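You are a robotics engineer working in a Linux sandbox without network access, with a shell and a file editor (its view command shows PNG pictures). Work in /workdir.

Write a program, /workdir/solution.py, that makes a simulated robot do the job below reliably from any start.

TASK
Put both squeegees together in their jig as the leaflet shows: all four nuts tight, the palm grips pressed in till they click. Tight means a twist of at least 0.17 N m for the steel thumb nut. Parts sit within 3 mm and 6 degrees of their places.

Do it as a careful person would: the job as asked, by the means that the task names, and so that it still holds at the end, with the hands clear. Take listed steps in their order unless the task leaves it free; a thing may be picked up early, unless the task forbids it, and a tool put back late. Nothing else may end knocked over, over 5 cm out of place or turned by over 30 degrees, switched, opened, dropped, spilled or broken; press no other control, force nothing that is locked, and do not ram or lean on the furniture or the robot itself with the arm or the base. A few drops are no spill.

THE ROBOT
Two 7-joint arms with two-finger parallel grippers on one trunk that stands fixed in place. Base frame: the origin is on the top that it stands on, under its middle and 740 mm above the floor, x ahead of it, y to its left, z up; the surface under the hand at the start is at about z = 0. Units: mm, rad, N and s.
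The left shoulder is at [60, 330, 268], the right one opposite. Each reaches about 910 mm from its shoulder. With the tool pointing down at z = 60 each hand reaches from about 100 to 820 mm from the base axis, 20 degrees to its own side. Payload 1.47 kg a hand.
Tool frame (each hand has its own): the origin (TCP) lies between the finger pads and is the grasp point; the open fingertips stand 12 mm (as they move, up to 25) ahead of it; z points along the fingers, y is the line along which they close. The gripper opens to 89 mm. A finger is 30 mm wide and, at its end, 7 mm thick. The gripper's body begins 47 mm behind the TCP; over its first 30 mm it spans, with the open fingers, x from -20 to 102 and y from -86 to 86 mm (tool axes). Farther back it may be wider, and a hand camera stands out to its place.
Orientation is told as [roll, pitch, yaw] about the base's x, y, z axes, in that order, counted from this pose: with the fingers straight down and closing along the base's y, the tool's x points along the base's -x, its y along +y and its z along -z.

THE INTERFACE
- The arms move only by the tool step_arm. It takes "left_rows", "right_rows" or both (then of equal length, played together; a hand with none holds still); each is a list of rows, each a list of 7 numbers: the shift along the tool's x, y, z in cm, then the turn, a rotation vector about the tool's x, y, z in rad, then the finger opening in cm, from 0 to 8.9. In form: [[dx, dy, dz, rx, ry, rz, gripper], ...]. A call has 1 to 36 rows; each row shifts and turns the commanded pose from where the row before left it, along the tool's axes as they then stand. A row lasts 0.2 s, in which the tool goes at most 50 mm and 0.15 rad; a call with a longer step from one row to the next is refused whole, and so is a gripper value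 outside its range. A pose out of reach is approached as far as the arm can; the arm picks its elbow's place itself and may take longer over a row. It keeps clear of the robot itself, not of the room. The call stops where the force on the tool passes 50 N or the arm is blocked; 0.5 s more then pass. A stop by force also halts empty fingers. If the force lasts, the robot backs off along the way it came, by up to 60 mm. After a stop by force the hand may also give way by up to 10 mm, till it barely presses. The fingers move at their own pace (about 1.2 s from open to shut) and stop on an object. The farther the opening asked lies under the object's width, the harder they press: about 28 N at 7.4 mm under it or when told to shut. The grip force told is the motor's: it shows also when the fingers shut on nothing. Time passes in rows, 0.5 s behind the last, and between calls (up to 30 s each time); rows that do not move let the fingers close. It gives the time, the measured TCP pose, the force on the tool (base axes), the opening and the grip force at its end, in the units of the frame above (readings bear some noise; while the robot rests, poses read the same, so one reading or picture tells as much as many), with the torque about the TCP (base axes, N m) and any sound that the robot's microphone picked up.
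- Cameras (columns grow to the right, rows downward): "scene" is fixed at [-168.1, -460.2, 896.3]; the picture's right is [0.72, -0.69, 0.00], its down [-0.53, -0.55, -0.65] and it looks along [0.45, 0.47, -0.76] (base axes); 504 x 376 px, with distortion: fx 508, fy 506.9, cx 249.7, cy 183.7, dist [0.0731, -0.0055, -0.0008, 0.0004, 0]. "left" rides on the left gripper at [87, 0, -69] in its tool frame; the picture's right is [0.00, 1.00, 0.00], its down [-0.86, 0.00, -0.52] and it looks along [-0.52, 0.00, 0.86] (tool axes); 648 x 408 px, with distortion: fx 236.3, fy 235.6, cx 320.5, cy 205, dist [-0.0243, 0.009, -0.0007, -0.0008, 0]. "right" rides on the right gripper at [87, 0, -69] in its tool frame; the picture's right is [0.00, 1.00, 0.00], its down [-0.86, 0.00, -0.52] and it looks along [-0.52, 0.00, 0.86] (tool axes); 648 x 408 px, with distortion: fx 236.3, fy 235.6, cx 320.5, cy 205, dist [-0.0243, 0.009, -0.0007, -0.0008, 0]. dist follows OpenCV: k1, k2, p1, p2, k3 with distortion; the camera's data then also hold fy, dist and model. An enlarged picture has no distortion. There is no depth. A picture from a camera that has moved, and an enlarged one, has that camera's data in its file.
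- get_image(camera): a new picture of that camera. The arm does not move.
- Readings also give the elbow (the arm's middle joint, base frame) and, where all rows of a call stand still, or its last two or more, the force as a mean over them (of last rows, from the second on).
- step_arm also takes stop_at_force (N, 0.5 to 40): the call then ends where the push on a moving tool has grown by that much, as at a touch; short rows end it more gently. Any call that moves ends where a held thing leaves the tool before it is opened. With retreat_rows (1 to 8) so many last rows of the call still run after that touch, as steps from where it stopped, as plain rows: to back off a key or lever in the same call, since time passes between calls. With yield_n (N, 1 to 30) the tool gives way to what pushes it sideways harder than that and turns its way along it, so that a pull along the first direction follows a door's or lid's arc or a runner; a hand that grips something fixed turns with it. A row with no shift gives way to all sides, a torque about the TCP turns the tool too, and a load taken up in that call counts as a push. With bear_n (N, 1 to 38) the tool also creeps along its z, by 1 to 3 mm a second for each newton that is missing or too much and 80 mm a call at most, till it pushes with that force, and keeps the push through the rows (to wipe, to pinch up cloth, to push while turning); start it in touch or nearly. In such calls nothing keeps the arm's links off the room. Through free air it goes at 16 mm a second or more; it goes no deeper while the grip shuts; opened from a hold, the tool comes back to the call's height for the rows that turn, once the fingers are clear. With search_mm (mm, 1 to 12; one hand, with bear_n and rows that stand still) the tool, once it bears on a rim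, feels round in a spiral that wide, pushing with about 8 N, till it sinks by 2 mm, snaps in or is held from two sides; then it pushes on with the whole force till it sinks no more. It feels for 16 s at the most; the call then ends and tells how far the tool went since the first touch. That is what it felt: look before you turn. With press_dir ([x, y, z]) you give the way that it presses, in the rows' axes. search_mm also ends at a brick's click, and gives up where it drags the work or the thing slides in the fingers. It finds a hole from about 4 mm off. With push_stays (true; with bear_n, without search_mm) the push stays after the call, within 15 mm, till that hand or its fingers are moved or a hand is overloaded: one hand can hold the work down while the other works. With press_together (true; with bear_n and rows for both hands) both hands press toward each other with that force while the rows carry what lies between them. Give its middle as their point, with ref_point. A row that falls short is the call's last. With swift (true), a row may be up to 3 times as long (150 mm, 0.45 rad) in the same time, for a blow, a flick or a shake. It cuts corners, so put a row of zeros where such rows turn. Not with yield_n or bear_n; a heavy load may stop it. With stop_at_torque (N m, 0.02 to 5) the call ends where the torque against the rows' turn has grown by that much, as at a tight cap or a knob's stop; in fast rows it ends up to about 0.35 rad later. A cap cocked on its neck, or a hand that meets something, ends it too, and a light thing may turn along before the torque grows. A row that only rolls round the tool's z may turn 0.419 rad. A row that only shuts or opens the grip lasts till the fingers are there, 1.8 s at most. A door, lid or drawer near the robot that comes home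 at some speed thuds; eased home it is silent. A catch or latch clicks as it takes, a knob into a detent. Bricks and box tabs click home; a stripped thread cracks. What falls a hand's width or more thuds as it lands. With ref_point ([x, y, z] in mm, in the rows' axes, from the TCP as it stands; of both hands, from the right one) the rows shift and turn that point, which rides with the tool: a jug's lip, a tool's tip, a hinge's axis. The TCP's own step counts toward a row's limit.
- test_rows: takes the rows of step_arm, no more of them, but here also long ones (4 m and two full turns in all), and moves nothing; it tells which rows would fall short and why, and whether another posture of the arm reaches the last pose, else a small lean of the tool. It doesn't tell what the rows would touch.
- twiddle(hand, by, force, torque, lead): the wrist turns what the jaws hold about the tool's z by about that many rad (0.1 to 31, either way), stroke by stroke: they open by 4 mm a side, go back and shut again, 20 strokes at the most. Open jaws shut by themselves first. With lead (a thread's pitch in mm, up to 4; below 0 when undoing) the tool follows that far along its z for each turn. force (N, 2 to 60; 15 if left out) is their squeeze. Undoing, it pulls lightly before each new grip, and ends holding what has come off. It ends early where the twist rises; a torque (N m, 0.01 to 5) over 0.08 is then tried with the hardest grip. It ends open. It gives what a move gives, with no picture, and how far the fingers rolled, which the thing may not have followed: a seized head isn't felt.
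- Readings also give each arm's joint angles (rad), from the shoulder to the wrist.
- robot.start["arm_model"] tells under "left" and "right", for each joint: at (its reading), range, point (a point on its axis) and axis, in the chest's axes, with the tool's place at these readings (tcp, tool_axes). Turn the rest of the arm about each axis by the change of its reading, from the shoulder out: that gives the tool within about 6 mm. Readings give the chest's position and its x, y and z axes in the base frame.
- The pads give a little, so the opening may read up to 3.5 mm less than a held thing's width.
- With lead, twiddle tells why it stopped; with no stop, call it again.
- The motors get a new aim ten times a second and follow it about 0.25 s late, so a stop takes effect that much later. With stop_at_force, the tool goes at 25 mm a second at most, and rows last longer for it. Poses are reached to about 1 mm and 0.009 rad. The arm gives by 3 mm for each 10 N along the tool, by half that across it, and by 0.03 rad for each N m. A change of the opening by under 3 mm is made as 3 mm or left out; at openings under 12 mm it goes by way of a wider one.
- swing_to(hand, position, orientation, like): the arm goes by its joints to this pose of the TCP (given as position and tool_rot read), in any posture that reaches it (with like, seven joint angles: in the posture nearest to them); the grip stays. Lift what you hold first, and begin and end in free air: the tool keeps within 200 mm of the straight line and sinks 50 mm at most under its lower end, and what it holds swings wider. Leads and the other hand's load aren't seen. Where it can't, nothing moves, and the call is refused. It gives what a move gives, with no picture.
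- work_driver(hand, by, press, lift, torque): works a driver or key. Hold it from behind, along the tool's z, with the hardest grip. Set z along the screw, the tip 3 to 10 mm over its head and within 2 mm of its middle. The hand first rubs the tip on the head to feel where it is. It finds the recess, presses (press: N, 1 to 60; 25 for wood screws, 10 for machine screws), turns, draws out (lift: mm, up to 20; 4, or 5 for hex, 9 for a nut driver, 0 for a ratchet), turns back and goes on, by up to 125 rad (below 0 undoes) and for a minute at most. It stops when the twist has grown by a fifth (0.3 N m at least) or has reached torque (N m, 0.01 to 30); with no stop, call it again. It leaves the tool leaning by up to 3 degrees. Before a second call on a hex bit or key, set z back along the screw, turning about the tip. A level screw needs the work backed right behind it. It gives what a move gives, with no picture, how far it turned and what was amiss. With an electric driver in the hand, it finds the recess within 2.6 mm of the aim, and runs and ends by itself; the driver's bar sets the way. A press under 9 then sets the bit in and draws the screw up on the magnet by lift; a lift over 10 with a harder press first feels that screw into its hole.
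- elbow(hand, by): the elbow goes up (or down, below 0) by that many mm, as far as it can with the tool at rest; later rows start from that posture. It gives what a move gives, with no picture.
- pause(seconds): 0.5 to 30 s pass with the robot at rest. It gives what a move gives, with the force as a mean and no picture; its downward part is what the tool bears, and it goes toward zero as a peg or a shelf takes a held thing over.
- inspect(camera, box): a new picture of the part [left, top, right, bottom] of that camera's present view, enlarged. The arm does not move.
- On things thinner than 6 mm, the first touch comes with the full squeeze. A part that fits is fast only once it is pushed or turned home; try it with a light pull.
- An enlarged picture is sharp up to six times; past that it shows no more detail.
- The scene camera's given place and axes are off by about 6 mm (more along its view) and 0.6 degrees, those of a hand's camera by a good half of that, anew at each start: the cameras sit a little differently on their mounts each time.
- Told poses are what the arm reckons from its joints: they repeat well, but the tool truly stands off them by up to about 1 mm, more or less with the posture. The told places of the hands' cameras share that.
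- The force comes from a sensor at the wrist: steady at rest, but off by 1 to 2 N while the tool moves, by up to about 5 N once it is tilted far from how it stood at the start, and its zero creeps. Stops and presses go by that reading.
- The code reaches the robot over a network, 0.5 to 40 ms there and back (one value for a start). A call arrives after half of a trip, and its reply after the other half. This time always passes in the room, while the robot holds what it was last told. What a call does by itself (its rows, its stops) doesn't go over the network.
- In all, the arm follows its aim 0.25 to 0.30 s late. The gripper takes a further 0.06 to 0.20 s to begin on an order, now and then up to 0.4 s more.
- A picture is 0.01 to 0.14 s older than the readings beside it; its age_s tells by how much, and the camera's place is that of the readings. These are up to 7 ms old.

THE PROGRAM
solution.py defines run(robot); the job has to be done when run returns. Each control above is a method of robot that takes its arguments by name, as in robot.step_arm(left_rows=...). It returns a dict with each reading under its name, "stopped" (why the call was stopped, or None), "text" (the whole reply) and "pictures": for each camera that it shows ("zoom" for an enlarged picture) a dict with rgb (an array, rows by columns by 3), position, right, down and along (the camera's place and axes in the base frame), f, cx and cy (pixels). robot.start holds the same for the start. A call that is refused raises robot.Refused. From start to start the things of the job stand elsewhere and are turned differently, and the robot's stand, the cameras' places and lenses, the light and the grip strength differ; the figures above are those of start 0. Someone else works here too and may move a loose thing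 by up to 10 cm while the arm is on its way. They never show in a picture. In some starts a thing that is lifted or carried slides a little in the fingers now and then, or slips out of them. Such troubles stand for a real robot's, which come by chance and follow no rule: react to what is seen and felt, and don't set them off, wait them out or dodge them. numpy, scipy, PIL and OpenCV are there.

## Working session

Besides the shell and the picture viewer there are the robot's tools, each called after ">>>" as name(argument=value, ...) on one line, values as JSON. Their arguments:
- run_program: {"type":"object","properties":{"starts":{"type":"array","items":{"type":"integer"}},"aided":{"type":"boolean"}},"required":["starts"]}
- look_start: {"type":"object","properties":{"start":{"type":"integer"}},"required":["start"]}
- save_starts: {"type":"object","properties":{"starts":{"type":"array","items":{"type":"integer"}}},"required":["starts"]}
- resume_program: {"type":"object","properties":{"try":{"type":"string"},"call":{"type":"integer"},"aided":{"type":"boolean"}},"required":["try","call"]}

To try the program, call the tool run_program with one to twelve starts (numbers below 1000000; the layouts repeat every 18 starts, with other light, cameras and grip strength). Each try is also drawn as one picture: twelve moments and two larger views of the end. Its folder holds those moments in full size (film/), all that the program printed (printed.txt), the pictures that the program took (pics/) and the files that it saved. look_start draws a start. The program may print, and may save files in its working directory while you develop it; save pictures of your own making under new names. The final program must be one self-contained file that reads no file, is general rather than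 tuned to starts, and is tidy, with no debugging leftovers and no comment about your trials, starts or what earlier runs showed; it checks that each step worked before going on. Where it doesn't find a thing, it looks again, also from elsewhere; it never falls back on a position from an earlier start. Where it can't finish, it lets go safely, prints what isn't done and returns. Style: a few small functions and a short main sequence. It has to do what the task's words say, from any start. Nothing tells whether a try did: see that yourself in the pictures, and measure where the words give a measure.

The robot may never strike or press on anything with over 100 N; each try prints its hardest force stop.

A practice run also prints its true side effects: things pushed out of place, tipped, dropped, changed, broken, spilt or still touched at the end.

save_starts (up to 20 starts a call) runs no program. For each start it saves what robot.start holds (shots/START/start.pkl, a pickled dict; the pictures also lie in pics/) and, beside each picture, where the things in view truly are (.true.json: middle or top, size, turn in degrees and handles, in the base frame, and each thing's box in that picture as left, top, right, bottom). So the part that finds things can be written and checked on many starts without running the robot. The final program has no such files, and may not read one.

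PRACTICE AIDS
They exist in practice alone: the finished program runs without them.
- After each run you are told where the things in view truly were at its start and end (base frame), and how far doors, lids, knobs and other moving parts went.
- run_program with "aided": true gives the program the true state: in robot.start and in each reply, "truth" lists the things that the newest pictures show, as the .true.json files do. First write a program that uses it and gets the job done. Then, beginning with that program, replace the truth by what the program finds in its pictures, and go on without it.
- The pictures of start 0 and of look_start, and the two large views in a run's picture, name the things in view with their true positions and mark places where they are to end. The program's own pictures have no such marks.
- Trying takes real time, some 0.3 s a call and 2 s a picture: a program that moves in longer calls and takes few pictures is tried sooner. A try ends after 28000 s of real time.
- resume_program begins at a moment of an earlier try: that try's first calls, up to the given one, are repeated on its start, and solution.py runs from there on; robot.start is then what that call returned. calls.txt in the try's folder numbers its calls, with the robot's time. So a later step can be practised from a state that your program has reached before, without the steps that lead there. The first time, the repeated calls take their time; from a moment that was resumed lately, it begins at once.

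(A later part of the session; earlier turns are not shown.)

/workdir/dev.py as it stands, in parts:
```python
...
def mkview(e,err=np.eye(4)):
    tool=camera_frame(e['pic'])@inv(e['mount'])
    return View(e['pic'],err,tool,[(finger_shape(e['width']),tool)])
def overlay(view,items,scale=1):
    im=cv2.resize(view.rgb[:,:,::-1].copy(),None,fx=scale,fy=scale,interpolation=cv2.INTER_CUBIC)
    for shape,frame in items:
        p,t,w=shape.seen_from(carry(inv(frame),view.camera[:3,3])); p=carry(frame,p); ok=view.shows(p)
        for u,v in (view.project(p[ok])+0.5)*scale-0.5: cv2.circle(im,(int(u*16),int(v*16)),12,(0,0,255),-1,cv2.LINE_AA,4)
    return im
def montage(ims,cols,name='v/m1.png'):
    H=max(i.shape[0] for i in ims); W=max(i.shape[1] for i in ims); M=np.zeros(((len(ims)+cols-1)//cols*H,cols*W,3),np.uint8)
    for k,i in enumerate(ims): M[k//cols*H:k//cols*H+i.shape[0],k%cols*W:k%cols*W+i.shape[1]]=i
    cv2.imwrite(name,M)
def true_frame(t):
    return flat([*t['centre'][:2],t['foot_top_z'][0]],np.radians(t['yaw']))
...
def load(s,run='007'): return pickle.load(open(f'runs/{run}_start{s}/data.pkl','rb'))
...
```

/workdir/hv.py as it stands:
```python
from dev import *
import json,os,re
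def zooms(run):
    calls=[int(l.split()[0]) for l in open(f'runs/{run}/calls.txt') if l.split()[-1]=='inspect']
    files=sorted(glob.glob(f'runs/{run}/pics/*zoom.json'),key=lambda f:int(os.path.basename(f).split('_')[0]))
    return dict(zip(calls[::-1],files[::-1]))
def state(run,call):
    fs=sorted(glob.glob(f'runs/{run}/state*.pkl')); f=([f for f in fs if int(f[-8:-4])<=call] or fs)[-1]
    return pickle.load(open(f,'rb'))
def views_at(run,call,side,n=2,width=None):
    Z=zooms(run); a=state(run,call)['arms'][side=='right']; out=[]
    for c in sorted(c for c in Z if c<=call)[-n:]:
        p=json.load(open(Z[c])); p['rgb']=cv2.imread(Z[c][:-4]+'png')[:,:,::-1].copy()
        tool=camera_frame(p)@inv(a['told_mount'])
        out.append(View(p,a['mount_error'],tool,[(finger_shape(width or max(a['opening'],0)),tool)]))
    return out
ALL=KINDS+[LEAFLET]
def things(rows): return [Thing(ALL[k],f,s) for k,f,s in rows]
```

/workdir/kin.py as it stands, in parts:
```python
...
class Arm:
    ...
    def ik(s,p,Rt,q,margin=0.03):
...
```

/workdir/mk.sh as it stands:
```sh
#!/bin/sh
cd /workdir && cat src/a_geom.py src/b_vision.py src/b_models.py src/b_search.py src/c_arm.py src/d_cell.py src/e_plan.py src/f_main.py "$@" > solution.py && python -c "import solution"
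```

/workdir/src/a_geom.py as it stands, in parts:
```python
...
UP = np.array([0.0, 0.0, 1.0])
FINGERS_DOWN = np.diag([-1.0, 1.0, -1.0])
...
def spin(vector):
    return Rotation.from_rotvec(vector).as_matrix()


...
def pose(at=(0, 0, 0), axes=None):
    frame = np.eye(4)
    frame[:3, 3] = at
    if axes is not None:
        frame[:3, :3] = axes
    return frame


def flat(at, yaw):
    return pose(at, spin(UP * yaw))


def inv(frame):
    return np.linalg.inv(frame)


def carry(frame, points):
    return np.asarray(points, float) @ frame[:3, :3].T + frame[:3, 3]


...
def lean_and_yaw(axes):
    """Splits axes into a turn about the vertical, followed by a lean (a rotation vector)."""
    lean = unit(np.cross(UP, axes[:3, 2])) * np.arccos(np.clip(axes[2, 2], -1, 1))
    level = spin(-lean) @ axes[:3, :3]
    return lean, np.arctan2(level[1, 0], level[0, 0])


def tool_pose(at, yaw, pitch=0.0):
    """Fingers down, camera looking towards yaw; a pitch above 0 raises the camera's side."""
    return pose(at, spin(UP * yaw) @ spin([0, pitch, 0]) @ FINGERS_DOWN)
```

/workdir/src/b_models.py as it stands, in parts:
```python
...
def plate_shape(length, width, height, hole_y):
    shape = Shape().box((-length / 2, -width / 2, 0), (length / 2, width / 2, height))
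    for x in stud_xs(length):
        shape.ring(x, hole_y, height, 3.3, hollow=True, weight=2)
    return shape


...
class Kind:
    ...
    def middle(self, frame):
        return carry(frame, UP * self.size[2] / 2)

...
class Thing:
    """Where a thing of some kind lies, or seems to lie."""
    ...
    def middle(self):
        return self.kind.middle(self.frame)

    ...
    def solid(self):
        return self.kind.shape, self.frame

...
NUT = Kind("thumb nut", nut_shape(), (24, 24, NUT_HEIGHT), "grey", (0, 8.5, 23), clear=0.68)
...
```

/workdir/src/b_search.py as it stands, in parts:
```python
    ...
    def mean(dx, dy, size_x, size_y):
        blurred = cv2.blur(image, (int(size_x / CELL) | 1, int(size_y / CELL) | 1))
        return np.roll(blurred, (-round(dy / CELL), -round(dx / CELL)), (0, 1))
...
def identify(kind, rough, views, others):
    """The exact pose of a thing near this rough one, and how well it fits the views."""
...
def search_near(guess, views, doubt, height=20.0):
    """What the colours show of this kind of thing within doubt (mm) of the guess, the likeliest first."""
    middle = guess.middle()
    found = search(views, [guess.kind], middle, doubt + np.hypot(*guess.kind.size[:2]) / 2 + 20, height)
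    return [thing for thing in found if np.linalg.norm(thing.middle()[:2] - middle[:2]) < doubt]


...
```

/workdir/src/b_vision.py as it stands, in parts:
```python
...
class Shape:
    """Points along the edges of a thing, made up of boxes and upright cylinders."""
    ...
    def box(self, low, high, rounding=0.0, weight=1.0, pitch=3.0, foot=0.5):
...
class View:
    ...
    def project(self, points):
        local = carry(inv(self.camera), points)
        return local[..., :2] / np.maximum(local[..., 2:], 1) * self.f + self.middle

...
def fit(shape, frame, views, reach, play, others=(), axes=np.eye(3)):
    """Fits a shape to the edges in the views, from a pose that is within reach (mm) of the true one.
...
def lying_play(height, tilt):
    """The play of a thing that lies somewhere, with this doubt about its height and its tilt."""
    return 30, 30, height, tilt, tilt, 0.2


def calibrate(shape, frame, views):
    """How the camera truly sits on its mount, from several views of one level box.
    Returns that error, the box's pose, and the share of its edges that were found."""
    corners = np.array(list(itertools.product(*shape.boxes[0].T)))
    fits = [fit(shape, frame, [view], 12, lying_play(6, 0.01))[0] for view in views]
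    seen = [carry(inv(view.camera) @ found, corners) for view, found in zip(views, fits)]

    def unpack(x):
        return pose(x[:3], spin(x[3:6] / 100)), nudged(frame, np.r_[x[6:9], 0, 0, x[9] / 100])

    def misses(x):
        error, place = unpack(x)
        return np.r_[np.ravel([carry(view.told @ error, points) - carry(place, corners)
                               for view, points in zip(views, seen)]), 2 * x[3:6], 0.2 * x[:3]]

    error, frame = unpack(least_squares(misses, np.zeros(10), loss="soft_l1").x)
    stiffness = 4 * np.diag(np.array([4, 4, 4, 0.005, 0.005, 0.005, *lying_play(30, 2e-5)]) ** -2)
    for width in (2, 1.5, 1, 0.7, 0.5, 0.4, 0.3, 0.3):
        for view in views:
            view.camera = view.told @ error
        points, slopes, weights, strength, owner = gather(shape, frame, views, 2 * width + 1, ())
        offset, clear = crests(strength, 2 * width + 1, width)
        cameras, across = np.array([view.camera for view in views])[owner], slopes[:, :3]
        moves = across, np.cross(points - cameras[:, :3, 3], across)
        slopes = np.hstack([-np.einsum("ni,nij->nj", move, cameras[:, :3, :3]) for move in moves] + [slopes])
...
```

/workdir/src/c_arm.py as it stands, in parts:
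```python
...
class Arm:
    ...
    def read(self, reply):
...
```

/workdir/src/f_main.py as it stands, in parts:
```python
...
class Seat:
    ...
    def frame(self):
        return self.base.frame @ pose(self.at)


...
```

```bash
cd /workdir && python - <<'E'
from hv import *
for s in (17,12,2,8,13):
    D=load(s)
    for side in ('left','right'):
        es=[e for e in D['data'] if e['side']==side]
        A=np.vstack([np.c_[e['tool'][:3,:3],np.eye(3)] for e in es]); b=np.concatenate([np.array(e['pic']['position'])-e['tool'][:3,3] for e in es])
        x=np.linalg.lstsq(A,b,rcond=None)[0]; r=(b-A@x).reshape(-1,3)
        print(s,side,len(es),'mount',x[:3],'world',x[3:],'res',r.std(0))
    if s==17:
        for e,q in zip(es,r): print(e['tag'][:12],e['tool'][:3,3],round(np.degrees(lean_and_yaw(e['tool'][:3,:3]@FINGERS_DOWN)[1])),q)
E
```

```text
17 left 20 mount [ 86.74   0.01 -69.41] world [ 0.73 -0.2   0.27] res [0.2  0.17 0.19]
17 right 22 mount [ 86.63  -0.   -69.19] world [ 0.56 -0.15 -0.65] res [0.18 0.14 0.15]
survey [ 250.1 -569.3  329.4] -180 [-0.35 -0.05 -0.01]
survey [ 249.7 -570.1  329.8] -180 [ 0.26  0.2  -0.02]
survey [ 250.  -129.8  329.5] -180 [-0.15  0.02 -0.02]
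survey [ 250.4 -129.6  330.3] -180 [ 0.19 -0.1  -0.29]
calib green  [ 403.8 -293.1  189.8] 56 [-0.16  0.03  0.23]
calib green  [ 375.  -269.9  109.7] 108 [-0.21 -0.05  0.03]
calib green  [ 367.3 -306.6  200.3] 160 [ 0.05 -0.02  0.1 ]
calib green  [ 345.  -335.4  100.4] -155 [ 0.13  0.02 -0.14]
calib green  [ 383.6 -339.6  190.3] -103 [ 0.01  0.06 -0.04]
calib green  [ 417.2 -348.7  120.1] -51 [ 0.11 -0.09  0.21]
close squeeg [295.6 -23.2 242.3] -167 [ 0.01 -0.14 -0.32]
close squeeg [290.7 -18.8 242.1] -87 [ 0.12 -0.01 -0.21]
close short  [ 470.3 -392.2  137.9] 129 [0.01 0.26 0.33]
close short  [ 463.2 -429.9  138.3] -151 [ 0.08 -0.17 -0.01]
close short  [ 290.8 -296.5  131.4] 143 [0.07 0.09 0.03]
close short  [ 292.9 -335.5  131.7] -137 [-0.23  0.35 -0.02]
close steel  [ 230.6 -336.6  129.2] 131 [ 0.21 -0.22  0.06]
close steel  [ 225.  -375.1  129.3] -149 [-0.38 -0.05 -0.  ]
close palm g [ 221.9 -236.9  128.3] 164 [ 0.15  0.13 -0.  ]
close palm g [ 237.8 -271.1  128.4] -116 [ 0.19 -0.17 -0.01]
close steel  [ 102.7 -434.   124.4] 75 [-0.12 -0.18  0.06]
close steel  [ 115.  -428.2  124.3] 155 [0.01 0.09 0.05]
12 left 26 mount [ 86.69   0.04 -69.48] world [ 0.64 -0.55  0.23] res [0.19 0.12 0.15]
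12 right 16 mount [ 86.66   0.03 -69.26] world [ 0.42 -0.35 -0.72] res [0.14 0.13 0.13]
2 left 20 mount [ 86.63   0.02 -69.27] world [-1.05  0.16  0.58] res [0.13 0.12 0.18]
2 right 22 mount [ 86.65   0.01 -69.35] world [-0.6   0.17 -0.95] res [0.14 0.14 0.13]
8 left 20 mount [ 86.69   0.01 -69.01] world [0.49 0.7  0.76] res [0.16 0.18 0.19]
8 right 22 mount [ 86.6    0.01 -68.93] world [ 0.36  0.45 -0.44] res [0.16 0.16 0.15]
13 left 20 mount [ 86.68  -0.08 -69.49] world [-0.86  0.22  0.3 ] res [0.1  0.16 0.18]
13 right 22 mount [ 86.69   0.1  -69.27] world [-0.55  0.18 -0.78] res [0.18 0.15 0.2 ]
```

```bash
cd /workdir && cat > tc.py <<'E'
from hv import *
src=open('src/b_vision.py').read(); src=src[src.index('def calibrate'):]
exec(src.replace('0.005, 0.005, 0.005','0.012,0.012,0.012'))
tot=defaultdict(list)
for s in (17,12,2,8,13,15):
  D=load(s)
  for side in ('left','right'):
    es=[e for e in D['data'] if e['side']==side and e['tag'].startswith('calib')]
    t=[t for t in D['truth'] if t['name']==es[0]['tag'][6:]][0]; box=Shape().box(*plate_shape(t['size'][0],48,9,9).boxes[0])
    for mode in 'PT':
        V=[mkview(e) for e in es]
        if mode=='T':
            for v,e in zip(V,es): v.told=v.camera=e['tool']@e['mount']
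        e,f,sc=calibrate(box,true_frame(t),V)
        res=np.array([(inv(f)@fit(box,f,[v],1,(3,3,3,0.001,0.001,0.02))[0])[:3,3] for v in V])
        tot[mode].append(np.sqrt((res**2).mean(0)))
        print(s,side,mode,'vs truth',f[:3,3]-true_frame(t)[:3,3],round(sc,2),'resid',tot[mode][-1])
for m in tot: print(m,np.mean(tot[m],0))
E
python tc.py
```

```text
17 left P vs truth [ 0.81 -0.11  0.37] 0.53 resid [0.15 0.11 0.26]
17 left T vs truth [0.08 0.24 0.5 ] 0.53 resid [0.16 0.12 0.24]
17 right P vs truth [ 1.28 -0.51  4.54] 0.61 resid [0.16 0.04 0.21]
17 right T vs truth [ 0.81 -0.12  4.46] 0.6 resid [0.15 0.07 0.21]
12 left P vs truth [ 0.88 -0.67 -2.29] 0.48 resid [0.18 0.1  0.2 ]
12 left T vs truth [ 0.18  0.22 -2.09] 0.48 resid [0.12 0.06 0.2 ]
12 right P vs truth [ 0.45 -0.08 -5.46] 0.46 resid [0.54 0.15 0.55]
12 right T vs truth [-0.37  0.49 -5.91] 0.45 resid [0.36 0.2  0.37]
2 left P vs truth [-0.54  0.08 -4.86] 0.54 resid [0.13 0.15 0.22]
2 left T vs truth [ 0.51  0.09 -5.15] 0.54 resid [0.11 0.14 0.28]
2 right P vs truth [-0.83  0.37 -1.33] 0.49 resid [0.14 0.09 0.31]
2 right T vs truth [-0.12  0.34 -1.23] 0.49 resid [0.22 0.05 0.25]
8 left P vs truth [0.97 0.74 7.01] 0.58 resid [0.09 0.09 0.31]
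8 left T vs truth [ 0.34 -0.16  7.26] 0.58 resid [0.07 0.16 0.23]
8 right P vs truth [ 0.67  0.68 -6.17] 0.52 resid [0.19 0.14 0.15]
8 right T vs truth [ 0.19 -0.24 -6.06] 0.52 resid [0.1  0.13 0.16]
13 left P vs truth [-0.23  0.4  -0.45] 0.5 resid [0.25 0.07 0.16]
13 left T vs truth [ 0.36  0.28 -0.62] 0.49 resid [0.28 0.04 0.15]
13 right P vs truth [-0.84 -0.53  8.34] 0.59 resid [0.12 0.05 0.25]
13 right T vs truth [-0.47 -0.59  8.16] 0.6 resid [0.2  0.11 0.12]
15 left P vs truth [-0.15 -1.08 -1.21] 0.46 resid [0.09 0.1  0.14]
15 left T vs truth [ 0.    0.03 -1.32] 0.47 resid [0.14 0.09 0.2 ]
15 right P vs truth [-0.07 -0.34 -1.37] 0.49 resid [0.15 0.08 0.17]
15 right T vs truth [-0.1   0.21 -1.23] 0.49 resid [0.11 0.13 0.19]
P [0.18 0.1  0.24]
T [0.17 0.11 0.22]
```

```bash
cd /workdir && cat kin.py; sed -n 70,135p runs/015_start2/log.txt | cut -c1-220
```

```text
import numpy as np, pickle
from scipy.spatial.transform import Rotation as Rot
from base import down
st=pickle.load(open('shots/0/start.pkl','rb'))
class Arm:
    def __init__(s,h):
        m=st['arm_model'][h]; c=np.array(st['chest position'])
        s.q0=np.array(m['at']); s.lim=np.array(m['range']); s.P=np.array(m['point'])+c; s.A=np.array(m['axis']); s.tcp=np.array(m['tcp'])+c; s.R=np.array(m['tool_axes']).T
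    def fk(s,q):
        Rs=Rot.from_rotvec(s.A*(q-s.q0)[:,None]).as_matrix()
        R=np.eye(3); t=np.zeros(3); P=[];A=[]
        for i in range(7):
            P.append(R@s.P[i]+t); A.append(R@s.A[i])
            t=t+R@(s.P[i]-Rs[i]@s.P[i]); R=R@Rs[i]
        return R@s.tcp+t,R@s.R,np.array(P),np.array(A)
    def ik(s,p,Rt,q,margin=0.03):
        q=q.copy()
        for it in range(80):
            x,R,P,A=s.fk(q)
            e=np.r_[p-x,200*Rot.from_matrix(Rt@R.T).as_rotvec()]
            if np.linalg.norm(e)<0.3: return q
            J=np.vstack([np.cross(A,x-P).T,200*A.T])
            d=J.T@np.linalg.solve(J@J.T+100*np.eye(6),e)
            d*=min(1,0.4/np.abs(d).max())
            q=np.clip(q+d,s.lim[:,0]+margin,s.lim[:,1]-margin)
        return None
if __name__=='__main__':
    np.set_printoptions(precision=2,suppress=True,linewidth=150)
    for h in('left','right'):
        a=Arm(h); x,R,P,A=a.fk(np.zeros(7)); print(h,x,'\n',np.c_[P,A].round(1),'\n',R)
    a=Arm('left'); rng=np.random.default_rng(0)
    for tgt in ([242,372,60],[210,330,30]):
        sols=[]
        for k in range(150):
            q=a.ik(np.array(tgt,float),down(1.57),rng.uniform(a.lim[:,0],a.lim[:,1]))
            if q is not None: sols.append(q)
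        sols.sort(key=lambda q:(q[5]))
        print(tgt,len(sols))
        for q in sols[::max(1,len(sols)//14)]: 
            x,R,P,A=a.fk(q); print(q,'elbow',P[3].round(),'wrist',P[4].round())
[371 533s] examine thumb nut [ 266. -578.   16.] 0.98 right -> [ 265.1 -567.9   10.2] y-88.8 lean[90.   1.8] sc 0.79 | true d[-0.7  1.1 -0.8] y0.0 tilt90
[373 533s]  plan right cost 0 from [ 265.5 -588.4   29.1] y91.2 lean[9.7 0.2] to [299.8 -16.2  47. ] y150.0 lean[-30.1 -52.1] ASIDE calls 2
[382 554s]   picked: refit [-0.  -0.1 -1.1]r[-0.8 -0.  -0. ] w 22.5 hold off [-0.3 -0.3  0.2]r[ 0.4 -0.2  0.2]
[384 554s] TROUBLE <run_path>.Trouble: the right arm finds no clear way
[387 560s]    lowered True over goal 19.7 z 28.9 F [0.8, -0.1, -0.2]
[389 562s] FIND thumb nut
[394 567s] examine thumb nut [ 265. -576.   10.] 2.0 right -> [ 263.6 -569.4   11.4] y-87.2 lean[89.9  4.4] sc 0.83 | true d[-1.   0.7  0.4] y2.0 tilt90
[396 567s]  plan right cost 0 from [ 264.6 -589.8   30.3] y92.8 lean[9.7 0.5] to [299.8 -16.2  47. ] y150.0 lean[-30.1 -52.1] ASIDE calls 2
[404 580s]   picked: refit [-0.   0.5 -0.2]r[ 0.3 -0.  -0. ] w 22.8 hold off [-0.5  0.4  0.4]r[-0.3  0.2  0.2]
[406 580s] TROUBLE <run_path>.Trouble: the right arm finds no clear way
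[409 586s]    lowered True over goal 19.8 z 30.4 F [0.6, -0.2, -0.1]
[411 588s] FIND thumb nut
[416 593s] examine thumb nut [ 264. -578.   11.] 2.0 right -> [ 263.7 -569.1   11. ] y-87.6 lean[89.9  3.7] sc 0.82 | true d[-1.   0.9  0. ] y2.0 tilt90
[418 593s]  plan right cost 0 from [ 264.5 -589.6   29.8] y92.4 lean[9.7 0.4] to [299.8 -16.2  47. ] y150.0 lean[-30.1 -52.1] ASIDE calls 2
[427 608s]   picked: refit [-0.  -0.2 -0.5]r[-0.9 -0.  -0. ] w 22.8 hold off [ 0.5  0.2 -0.4]r[ 0.3 -0.1 -0.1]
[429 608s] TROUBLE <run_path>.Trouble: the right arm finds no clear way
[432 613s]    lowered True over goal 20.1 z 29.6 F [0.8, -0.2, 0.0]
[434 616s] FIND thumb nut
[439 620s] examine thumb nut [ 263. -578.   11.] 2.0 right -> [ 262.2 -568.9   11.1] y-86.3 lean[89.8  5.9] sc 0.80 | true d[-0.2  1.1  0.1] y3.0 tilt90
[441 620s]  plan right cost 0 from [ 263.6 -589.4   29.9] y93.7 lean[9.7 0.6] to [299.8 -16.2  47. ] y150.0 lean[-30.1 -52.1] ASIDE calls 2
[449 636s]      ~ step_arm {} | right  stopped in row 5 (right hand): the held thing left the tool
[449 636s] TROUBLE <run_path>.Trouble: the thumb nut slipped out of the fingers
[450 638s] FIND thumb nut
[455 642s] examine thumb nut [ 262. -578.   10.] 2.0 right -> [ 267.5 -585.4   17.3] y-35.6 sc 0.79 
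[457 642s]  plan right cost 0 from [ 275.5 -574.2   27.4] y54.4 lean[-48.9  35. ] to [311.7 -10.   49.3] y-90.1 lean[-9.8  0. ] ASIDE calls 2
[463 657s]    lowered True over goal 1.4 z 28.8 F [0.7, -0.7, 1.7]
[466 662s]   picked: refit [-0.6 -0.2  0. ]r[ 0. -0.  0.] w 22.8 hold off [-2.3  0.1  0.8]r[ 0.  -0.1  0. ]
[469 672s]    lowered True over goal 22.7 z 52.4 F [0.8, -0.8, 0.3]
[471 675s] FIND thumb nut
[476 680s] examine thumb nut [313. -23.  32.] 2.0 right -> None
[486 694s] examine thumb nut [308. -14.  16.] 0.91 right -> None
[491 705s] examine thumb nut [108. 186.  16.] 0.95 right -> [106.2 186.9  -0.4] y22.2 sc 0.86 | true d[-1.8 -0.1 -0.4] y-119.0 tilt0
[497 705s]  plan right cost 0 from [106.2 186.9  33.2] y-127.8 to [ 416.7 -179.    75.5] y-150.0 seat calls 6
[505 718s]   picked: refit [-0.3 -0.2  0. ]r[0. 0. 0.] w 23.1 hold off [ 0.1  0.1 -0.3]r[-0.1  0.   0. ]
[508 722s]    in hand [ 0.7 -0.1  0. ] [-0. -0.  0.] 0.88 
[511 725s]   sight True [ 0.6 -2.2  0. ]r[ 0. -0.  0.] sc 0.72 load sc 0.84
[516 731s]    lowered True over goal 9.7 part vs seat [-1.1  0.8  6.7]r[ 0.  -0.2 -0.1] F [0.7, -0.4, 0.2]
[521 798s]      ~ twiddle {'by': 31, 'torque': 0.26} | fingers rolled: 18.5 / strokes: 7
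[521 798s]    twisted [ 0.  -0.2 -3.4] [ 415.7 -179.7   78.7] j7 2.651
[522 859s]      ~ twiddle {'by': 31, 'torque': 0.26} | fingers rolled: 15.708 / strokes: 6
[522 859s]    twisted [-0.4  0.7 -1.8] [ 415.3 -179.    76.9] j7 2.669
[523 892s]      ~ twiddle {'by': 31, 'torque': 0.26} | fingers rolled: 3.595 / strokes: 4 / stopped: the twist at the wrist rose to the torque asked for
[523 892s]    twisted [-0.1 -0.9 -0.9] [ 415.2 -179.9   76. ] j7 -0.85
[524 912s]      ~ twiddle {'by': 3, 'torque': 0.26} | fingers rolled: 3.002 / strokes: 3
[524 912s]    twisted [ 0.3  0.5 -0.7] [ 415.5 -179.4   75.3] j7 2.285
[525 932s]      ~ twiddle {'by': 31, 'torque': 0.26} | fingers rolled: 0.017 / strokes: 2 / stopped: the twist at the wrist rose to the torque asked for
[525 932s]    twisted [0.2 0.3 0. ] [ 415.7 -179.1   75.3] j7 -0.787
[526 945s]      ~ twiddle {'by': 3, 'torque': 0.26} | fingers rolled: 0.367 / strokes: 2 / stopped: the twist at the wrist rose to the torque asked for
[526 945s]    twisted [ 0.5 -0.1 -0.2] [ 416.2 -179.2   75.1] j7 -0.358
[532 950s]   check True [ 0.2  0.1 -0.2] tilt 0.0 sc 0.85 | true d[-1.4  0.2 -0.3] y-151.0 tilt0
[532 950s] FIND thumb nut
[539 959s] examine thumb nut [410. 532.  16.] 0.62 left -> None
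[549 968s] examine thumb nut [383. 521.  16.] 0.36 left -> None
[554 972s] examine thumb nut [498. 532.  16.] 0.6 left -> None
[566 986s] examine thumb nut [ -48. -890.   16.] 0.59 right -> None
[599 1022s] survey ['[ 574. -120.    0.] y-89.3'] jig ; short ho 0.37 0.36; long hol ; orange r ; green ru ; short cl 0.71 0.42; long cla 0.37 0.35; palm gri 0.95 0.87 0.38; thumb nu 0.89 0.85 0.83 0.58 0.58
[604 1034s] examine thumb nut [ 252. -426.   16.] 0.89 right -> [ 254.2 -425.8    8.2] y-24.5 sc 0.85 | true d[-0.8  0.2  0.2] y169.0 tilt0
[606 1034s]  plan right cost 0 from [ 254.2 -425.8   41.9] y155.5 to [414.3 -59.6  75.5] y-149.9 seat calls 2
[614 1047s]   picked: refit [-0.1 -0.  -0. ]r[ 0.  0. -0.] w 22.8 hold off [ 0.  -0.3 -0.3]r[ 0.3  0.1 -0.1]
[617 1051s]    in hand [0.7 0.4 0.1] [ 0. -0. -0.] 0.83 
[620 1054s]   sight True [ 0.3  0.6 -0. ]r[ 0.  -0.  -0.2] sc 0.74 load sc 0.82
[626 1061s]    lowered True over goal 9.3 part vs seat [-0.2  0.5  6.3]r[ 0.1 -0.2  0.1] F [0.5, 0.3, 0.2]
[631 1129s]      ~ twiddle {'by': 31, 'torque': 0.26} | fingers rolled: 18.151 / strokes: 7
[631 1129s]    twisted [-0.4  0.9 -2.4] [415.2 -59.6  79.3] j7 2.613
[632 1190s]      ~ twiddle {'by': 31, 'torque': 0.26} | fingers rolled: 15.882 / strokes: 6
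[632 1190s]    twisted [ 0.1 -0.2 -2.4] [415.3 -59.8  76.9] j7 2.786
```

```bash
cd /workdir && cat > tk.py <<'E'
import kin
from dev import *
a=kin.Arm('right'); print(a.lim.T); rng=np.random.default_rng(0)
def sols(T,n=60):
    S=[a.ik(T[:3,3],T[:3,:3],a.q0+rng.normal(0,0.7,7),0.0) for _ in range(n)]
    S=[q for q in S if q is not None and q[3]>0]
    if not S: return None
    m=[np.minimum(q-a.lim[:,0],a.lim[:,1]-q)[:6].min() for q in S]; k=np.argmax(m); return S[k],round(m[k],2),len(S)
for at in ([300,-16,47],[300,-220,47]):
  for yaw in range(0,360,30):
    T=tool_pose(at,np.radians(yaw),1.05); w=carry(T,[0,0,-247]); print(at,yaw,'wrist r',np.hypot(*(w[:2]-[60,-330])).round(),sols(T,25))
E
python tk.py
```

```text
[[-3.05 -2.02 -3.05 -0.05 -3.05 -1.66 -3.05]
 [ 3.05  2.06  3.05  3.16  3.05  3.11  3.05]]
[300, -16, 47] 0 wrist r 552.0 (array([ 0.69,  0.73, -0.11,  1.74,  0.56,  1.65, -2.82]), np.float64(1.33), 21)
[300, -16, 47] 30 wrist r 599.0 (array([ 0.78,  0.87, -0.01,  1.46,  0.23,  1.84, -2.96]), np.float64(1.19), 12)
[300, -16, 47] 60 wrist r 608.0 (array([ 0.74,  0.94,  0.32,  1.38, -0.24,  1.92, -3.05]), np.float64(1.12), 13)
[300, -16, 47] 90 wrist r 580.0 (array([ 1.49,  0.86, -0.43,  1.6 , -0.14,  1.68,  2.66]), np.float64(1.2), 15)
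[300, -16, 47] 120 wrist r 517.0 (array([ 0.93,  0.69,  0.43,  1.89, -0.85,  1.65,  2.87]), np.float64(1.27), 4)
[300, -16, 47] 150 wrist r 425.0 (array([ 0.47,  0.76,  1.  ,  2.24, -1.39,  1.74,  2.87]), np.float64(0.92), 7)
[300, -16, 47] 180 wrist r 315.0 (array([-0.2 , -1.46,  2.08,  2.64,  1.12,  0.3 ,  0.97]), np.float64(0.52), 8)
[300, -16, 47] 210 wrist r 214.0 (array([ 2.42,  0.37, -1.16,  2.76, -2.43,  0.66, -3.01]), np.float64(0.39), 11)
[300, -16, 47] 240 wrist r 185.0 (array([ 2.8 , -1.29, -2.19,  2.92, -0.07, -1.36, -1.22]), np.float64(0.24), 17)
[300, -16, 47] 270 wrist r 260.0 (array([-0.6 ,  0.44,  1.13,  2.69,  1.94,  0.59, -3.05]), np.float64(0.47), 22)
[300, -16, 47] 300 wrist r 370.0 (array([ 1.31,  0.53, -0.89,  2.44,  1.51,  1.47, -2.81]), np.float64(0.72), 22)
[300, -16, 47] 330 wrist r 473.0 (array([ 1.26,  0.78, -0.88,  2.06,  1.19,  1.77, -2.92]), np.float64(1.1), 22)
[300, -220, 47] 0 wrist r 467.0 (array([ 0.73,  0.6 , -0.51,  2.09,  0.39,  1.63,  3.05]), np.float64(1.07), 21)
[300, -220, 47] 30 wrist r 478.0 (array([ 0.21,  0.57,  0.28,  2.05, -0.14,  1.6 , -3.05]), np.float64(1.11), 24)
[300, -220, 47] 60 wrist r 456.0 (array([ 0.09,  0.62,  0.64,  2.12, -0.53,  1.65, -3.05]), np.float64(1.04), 16)
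[300, -220, 47] 90 wrist r 403.0 (array([-0.07,  0.71,  1.  ,  2.3 , -0.91,  1.74, -3.05]), np.float64(0.86), 17)
[300, -220, 47] 120 wrist r 324.0 (array([ 0.96,  0.23,  0.12,  2.63, -0.92,  1.23,  2.9 ]), np.float64(0.53), 6)
[300, -220, 47] 150 wrist r 224.0 (array([ 1.22,  0.72,  0.24,  2.71,  1.78, -1.13,  0.35]), np.float64(0.45), 3)
[300, -220, 47] 180 wrist r 113.0 (array([ 0.22, -1.34,  2.77,  3.09,  2.05,  0.33,  0.8 ]), np.float64(0.07), 4)
[300, -220, 47] 210 wrist r 55.0 (array([ 0.5 , -1.39, -3.05,  3.05, -2.93,  0.25, -0.14]), np.float64(0.0), 1)
[300, -220, 47] 240 wrist r 153.0 (array([ 0.7 , -1.33, -2.53,  3.08, -1.6 ,  0.42, -1.07]), np.float64(0.08), 8)
[300, -220, 47] 270 wrist r 262.0 (array([ 0.98,  0.39, -1.23,  2.79,  1.34,  1.45, -3.02]), np.float64(0.36), 22)
[300, -220, 47] 300 wrist r 355.0 (array([ 0.62,  0.42, -0.78,  2.5 ,  0.95,  1.48, -3.04]), np.float64(0.66), 21)
[300, -220, 47] 330 wrist r 426.0 (array([ 0.39,  0.47, -0.38,  2.26,  0.58,  1.51, -3.03]), np.float64(0.9), 13)
```

```bash
cd /workdir && python - <<'E'
from hv import *
ims=[]
for c in (476,486): ims+=[v.rgb[:,:,::-1] for v in views_at('015_start2',c,'right',2,30)]
montage(ims,2)
S=state('015_start2',476); A=things(S['assembly']); others=[t.solid() for t in A]
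for c,at in ((476,[313,-23,32]),(486,[308,-14,16])):
    V=views_at('015_start2',c,'right',2,30); g=Thing(NUT,flat(np.array(at)-UP*9,0))
    for h in (20,12,30,42):
        for r in search_near(g,V,22,h)[:2]:
            t=identify(NUT,r.frame,V,others); print(c,h,r.middle(),round(r.score,2),'->',t.middle(),t.frame[:3,2],round(t.score,2))
E
```

```text
476 20 [306.  -14.   16.4] 0.9 -> [307.98 -15.01  19.19] [-0.87  0.5   0.  ] 0.51
476 12 [306.  -16.    8.4] 0.77 -> [305.84 -11.85   8.73] [0.68 0.73 0.  ] 0.38
476 30 [308.  -12.   26.4] 0.95 -> [307.63 -13.49  22.02] [ 1.   -0.04  0.  ] 0.53
476 42 [312.   -8.   38.4] 0.83 -> [310.51  -7.81  35.15] [-0.07 -1.    0.  ] 0.48
486 20 [307.  -13.   16.4] 0.85 -> [308.56 -10.55  27.02] [0.98 0.2  0.  ] 0.56
486 12 [307.  -17.    8.4] 0.74 -> [307.81 -14.19  18.22] [-1.    0.06  0.  ] 0.61
486 30 [309.  -11.   26.4] 0.97 -> [307.51 -12.06  29.79] [ 1.   -0.06  0.  ] 0.59
486 42 [313.   -7.   38.4] 0.82 -> [307.68 -16.79  25.37] [ 1.   -0.06  0.  ] 0.58
```

View /workdir/v/m1.png

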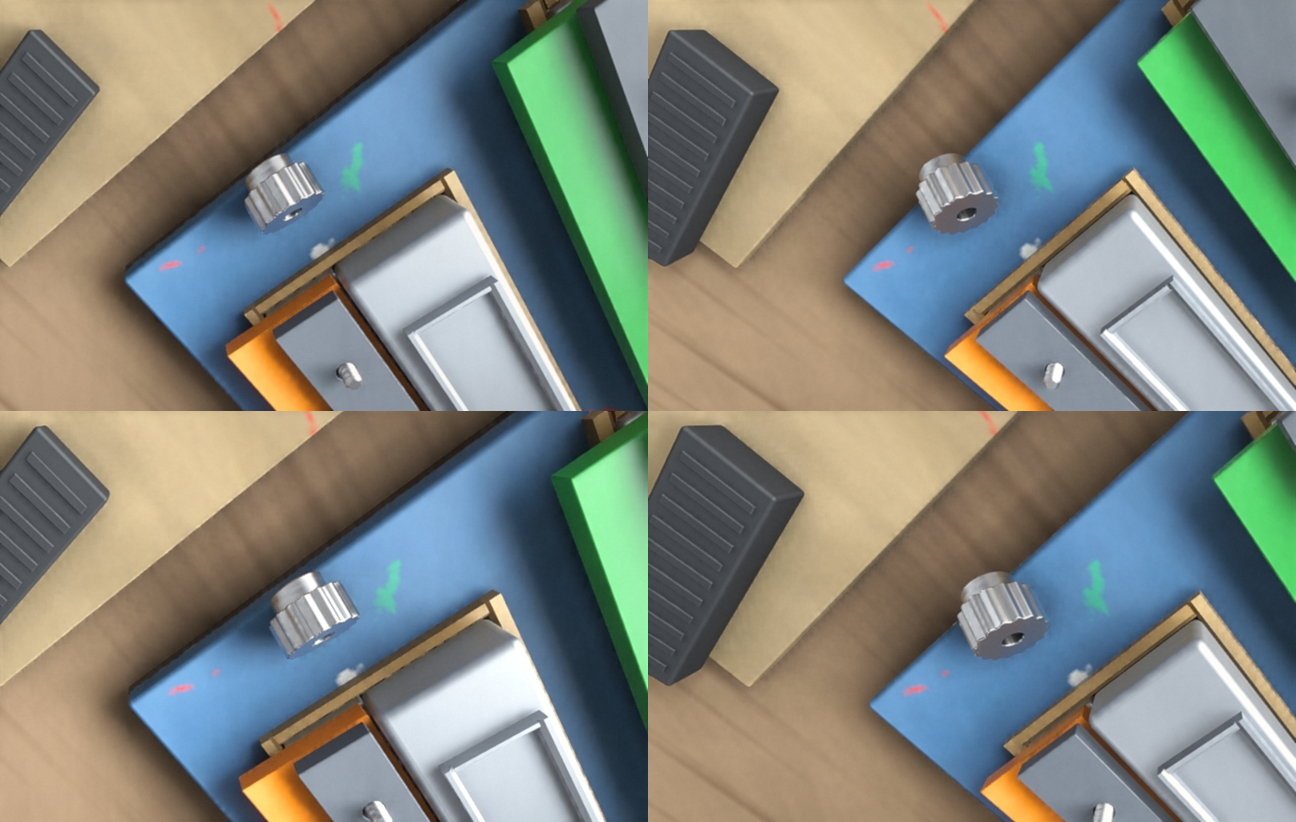

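```bash
cd /workdir && python - <<'E'
from hv import *
import time
S=state('015_start2',476); A=things(S['assembly']); others=[t.solid() for t in A]; ims=[]
for c in (476,486):
    V=views_at('015_start2',c,'right',2,30); R=[]
    t0=time.time()
    for yaw in range(0,360,15):
        T=pose([308,-12,29.5],spin(UP*np.radians(yaw))@spin([0,np.pi/2,0]))@pose(-UP*9)
        F,sc=fit(NUT.shape,T,V,5,lying_play(1,0.02),others); R.append((round(sc,2),yaw,F))
    print(time.time()-t0,[(r[1],float(r[0])) for r in R])
    F=max(R,key=lambda r:r[0])[2]; print(NUT.middle(F),F[:3,2])
    for v in V:
        u=v.project(NUT.middle(F)).astype(int); im=overlay(v,[(NUT.shape,F)],3); ims.append(im[u[1]*3-200:u[1]*3+200,u[0]*3-200:u[0]*3+200])
montage(ims,4)
E
```

```text
1.8726434707641602 [(0, 0.52), (15, 0.53), (30, 0.48), (45, 0.37), (60, 0.44), (75, 0.4), (90, 0.44), (105, 0.4), (120, 0.4), (135, 0.35), (150, 0.49), (165, 0.51), (180, 0.48), (195, 0.51), (210, 0.44), (225, 0.39), (240, 0.51), (255, 0.52), (270, 0.45), (285, 0.37), (300, 0.36), (315, 0.41), (330, 0.44), (345, 0.52)]
[308.91 -12.17  29.56] [0.96 0.26 0.  ]
1.5865280628204346 [(0, 0.57), (15, 0.53), (30, 0.49), (45, 0.34), (60, 0.42), (75, 0.53), (90, 0.48), (105, 0.44), (120, 0.36), (135, 0.41), (150, 0.52), (165, 0.54), (180, 0.54), (195, 0.48), (210, 0.45), (225, 0.38), (240, 0.53), (255, 0.55), (270, 0.52), (285, 0.45), (300, 0.43), (315, 0.42), (330, 0.49), (345, 0.62)]
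[307.98 -12.03  29.6 ] [ 0.99 -0.1   0.  ]
```

View /workdir/v/m1.png

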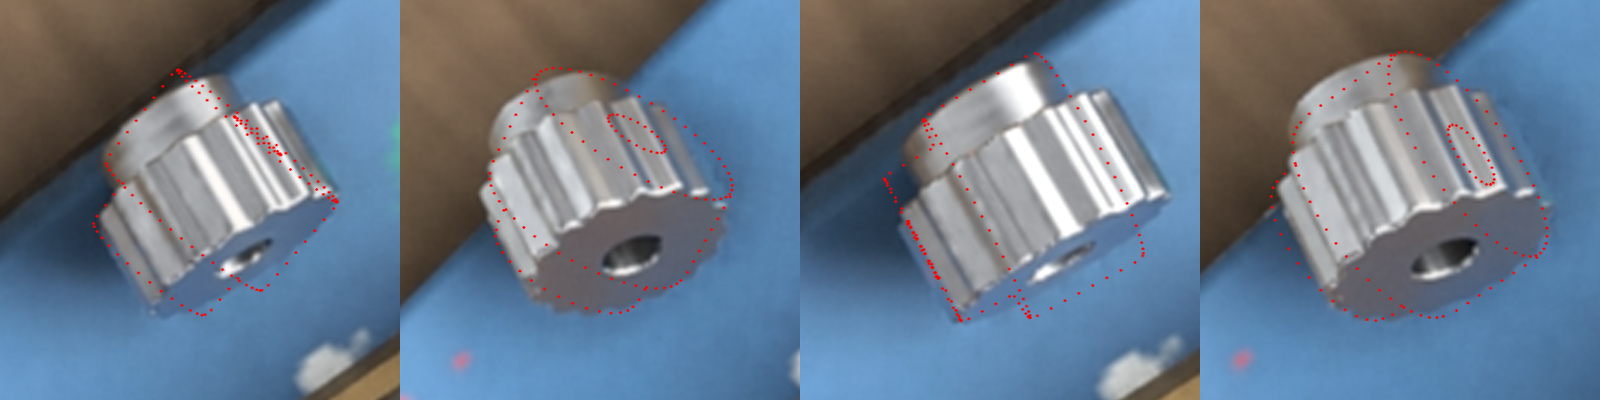

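```bash
cd /workdir && python - <<'E'
from hv import *
S=state('015_start2',476); A=things(S['assembly']); others=[t.solid() for t in A]; ims=[]
for c in (476,486):
    V=views_at('015_start2',c,'right',2,30); R=[]
    for yaw in (255,262,270):
      for dx in (-2,0,2):
       for dy in (-4,-2,0,2):
        T=pose([308+dx,-12+dy,29.5],spin(UP*np.radians(yaw))@spin([0,np.pi/2,0]))@pose(-UP*9)
        F,sc=fit(NUT.shape,T,V,1.4,lying_play(1,0.02),others); R.append((round(sc,2),yaw,F))
    sc,_,F=max(R,key=lambda r:r[0]); print(sc,NUT.middle(F),F[:3,2])
    for v in V:
        u=v.project(NUT.middle(F)).astype(int); im=overlay(v,[(NUT.shape,F)],3); ims.append(im[u[1]*3-200:u[1]*3+200,u[0]*3-200:u[0]*3+200])
montage(ims,4)
E
```

```text
0.52 [309.87  -8.24  29.61] [-0.27 -0.96  0.  ]
0.56 [310.02  -8.31  29.48] [-0.15 -0.99  0.  ]
```

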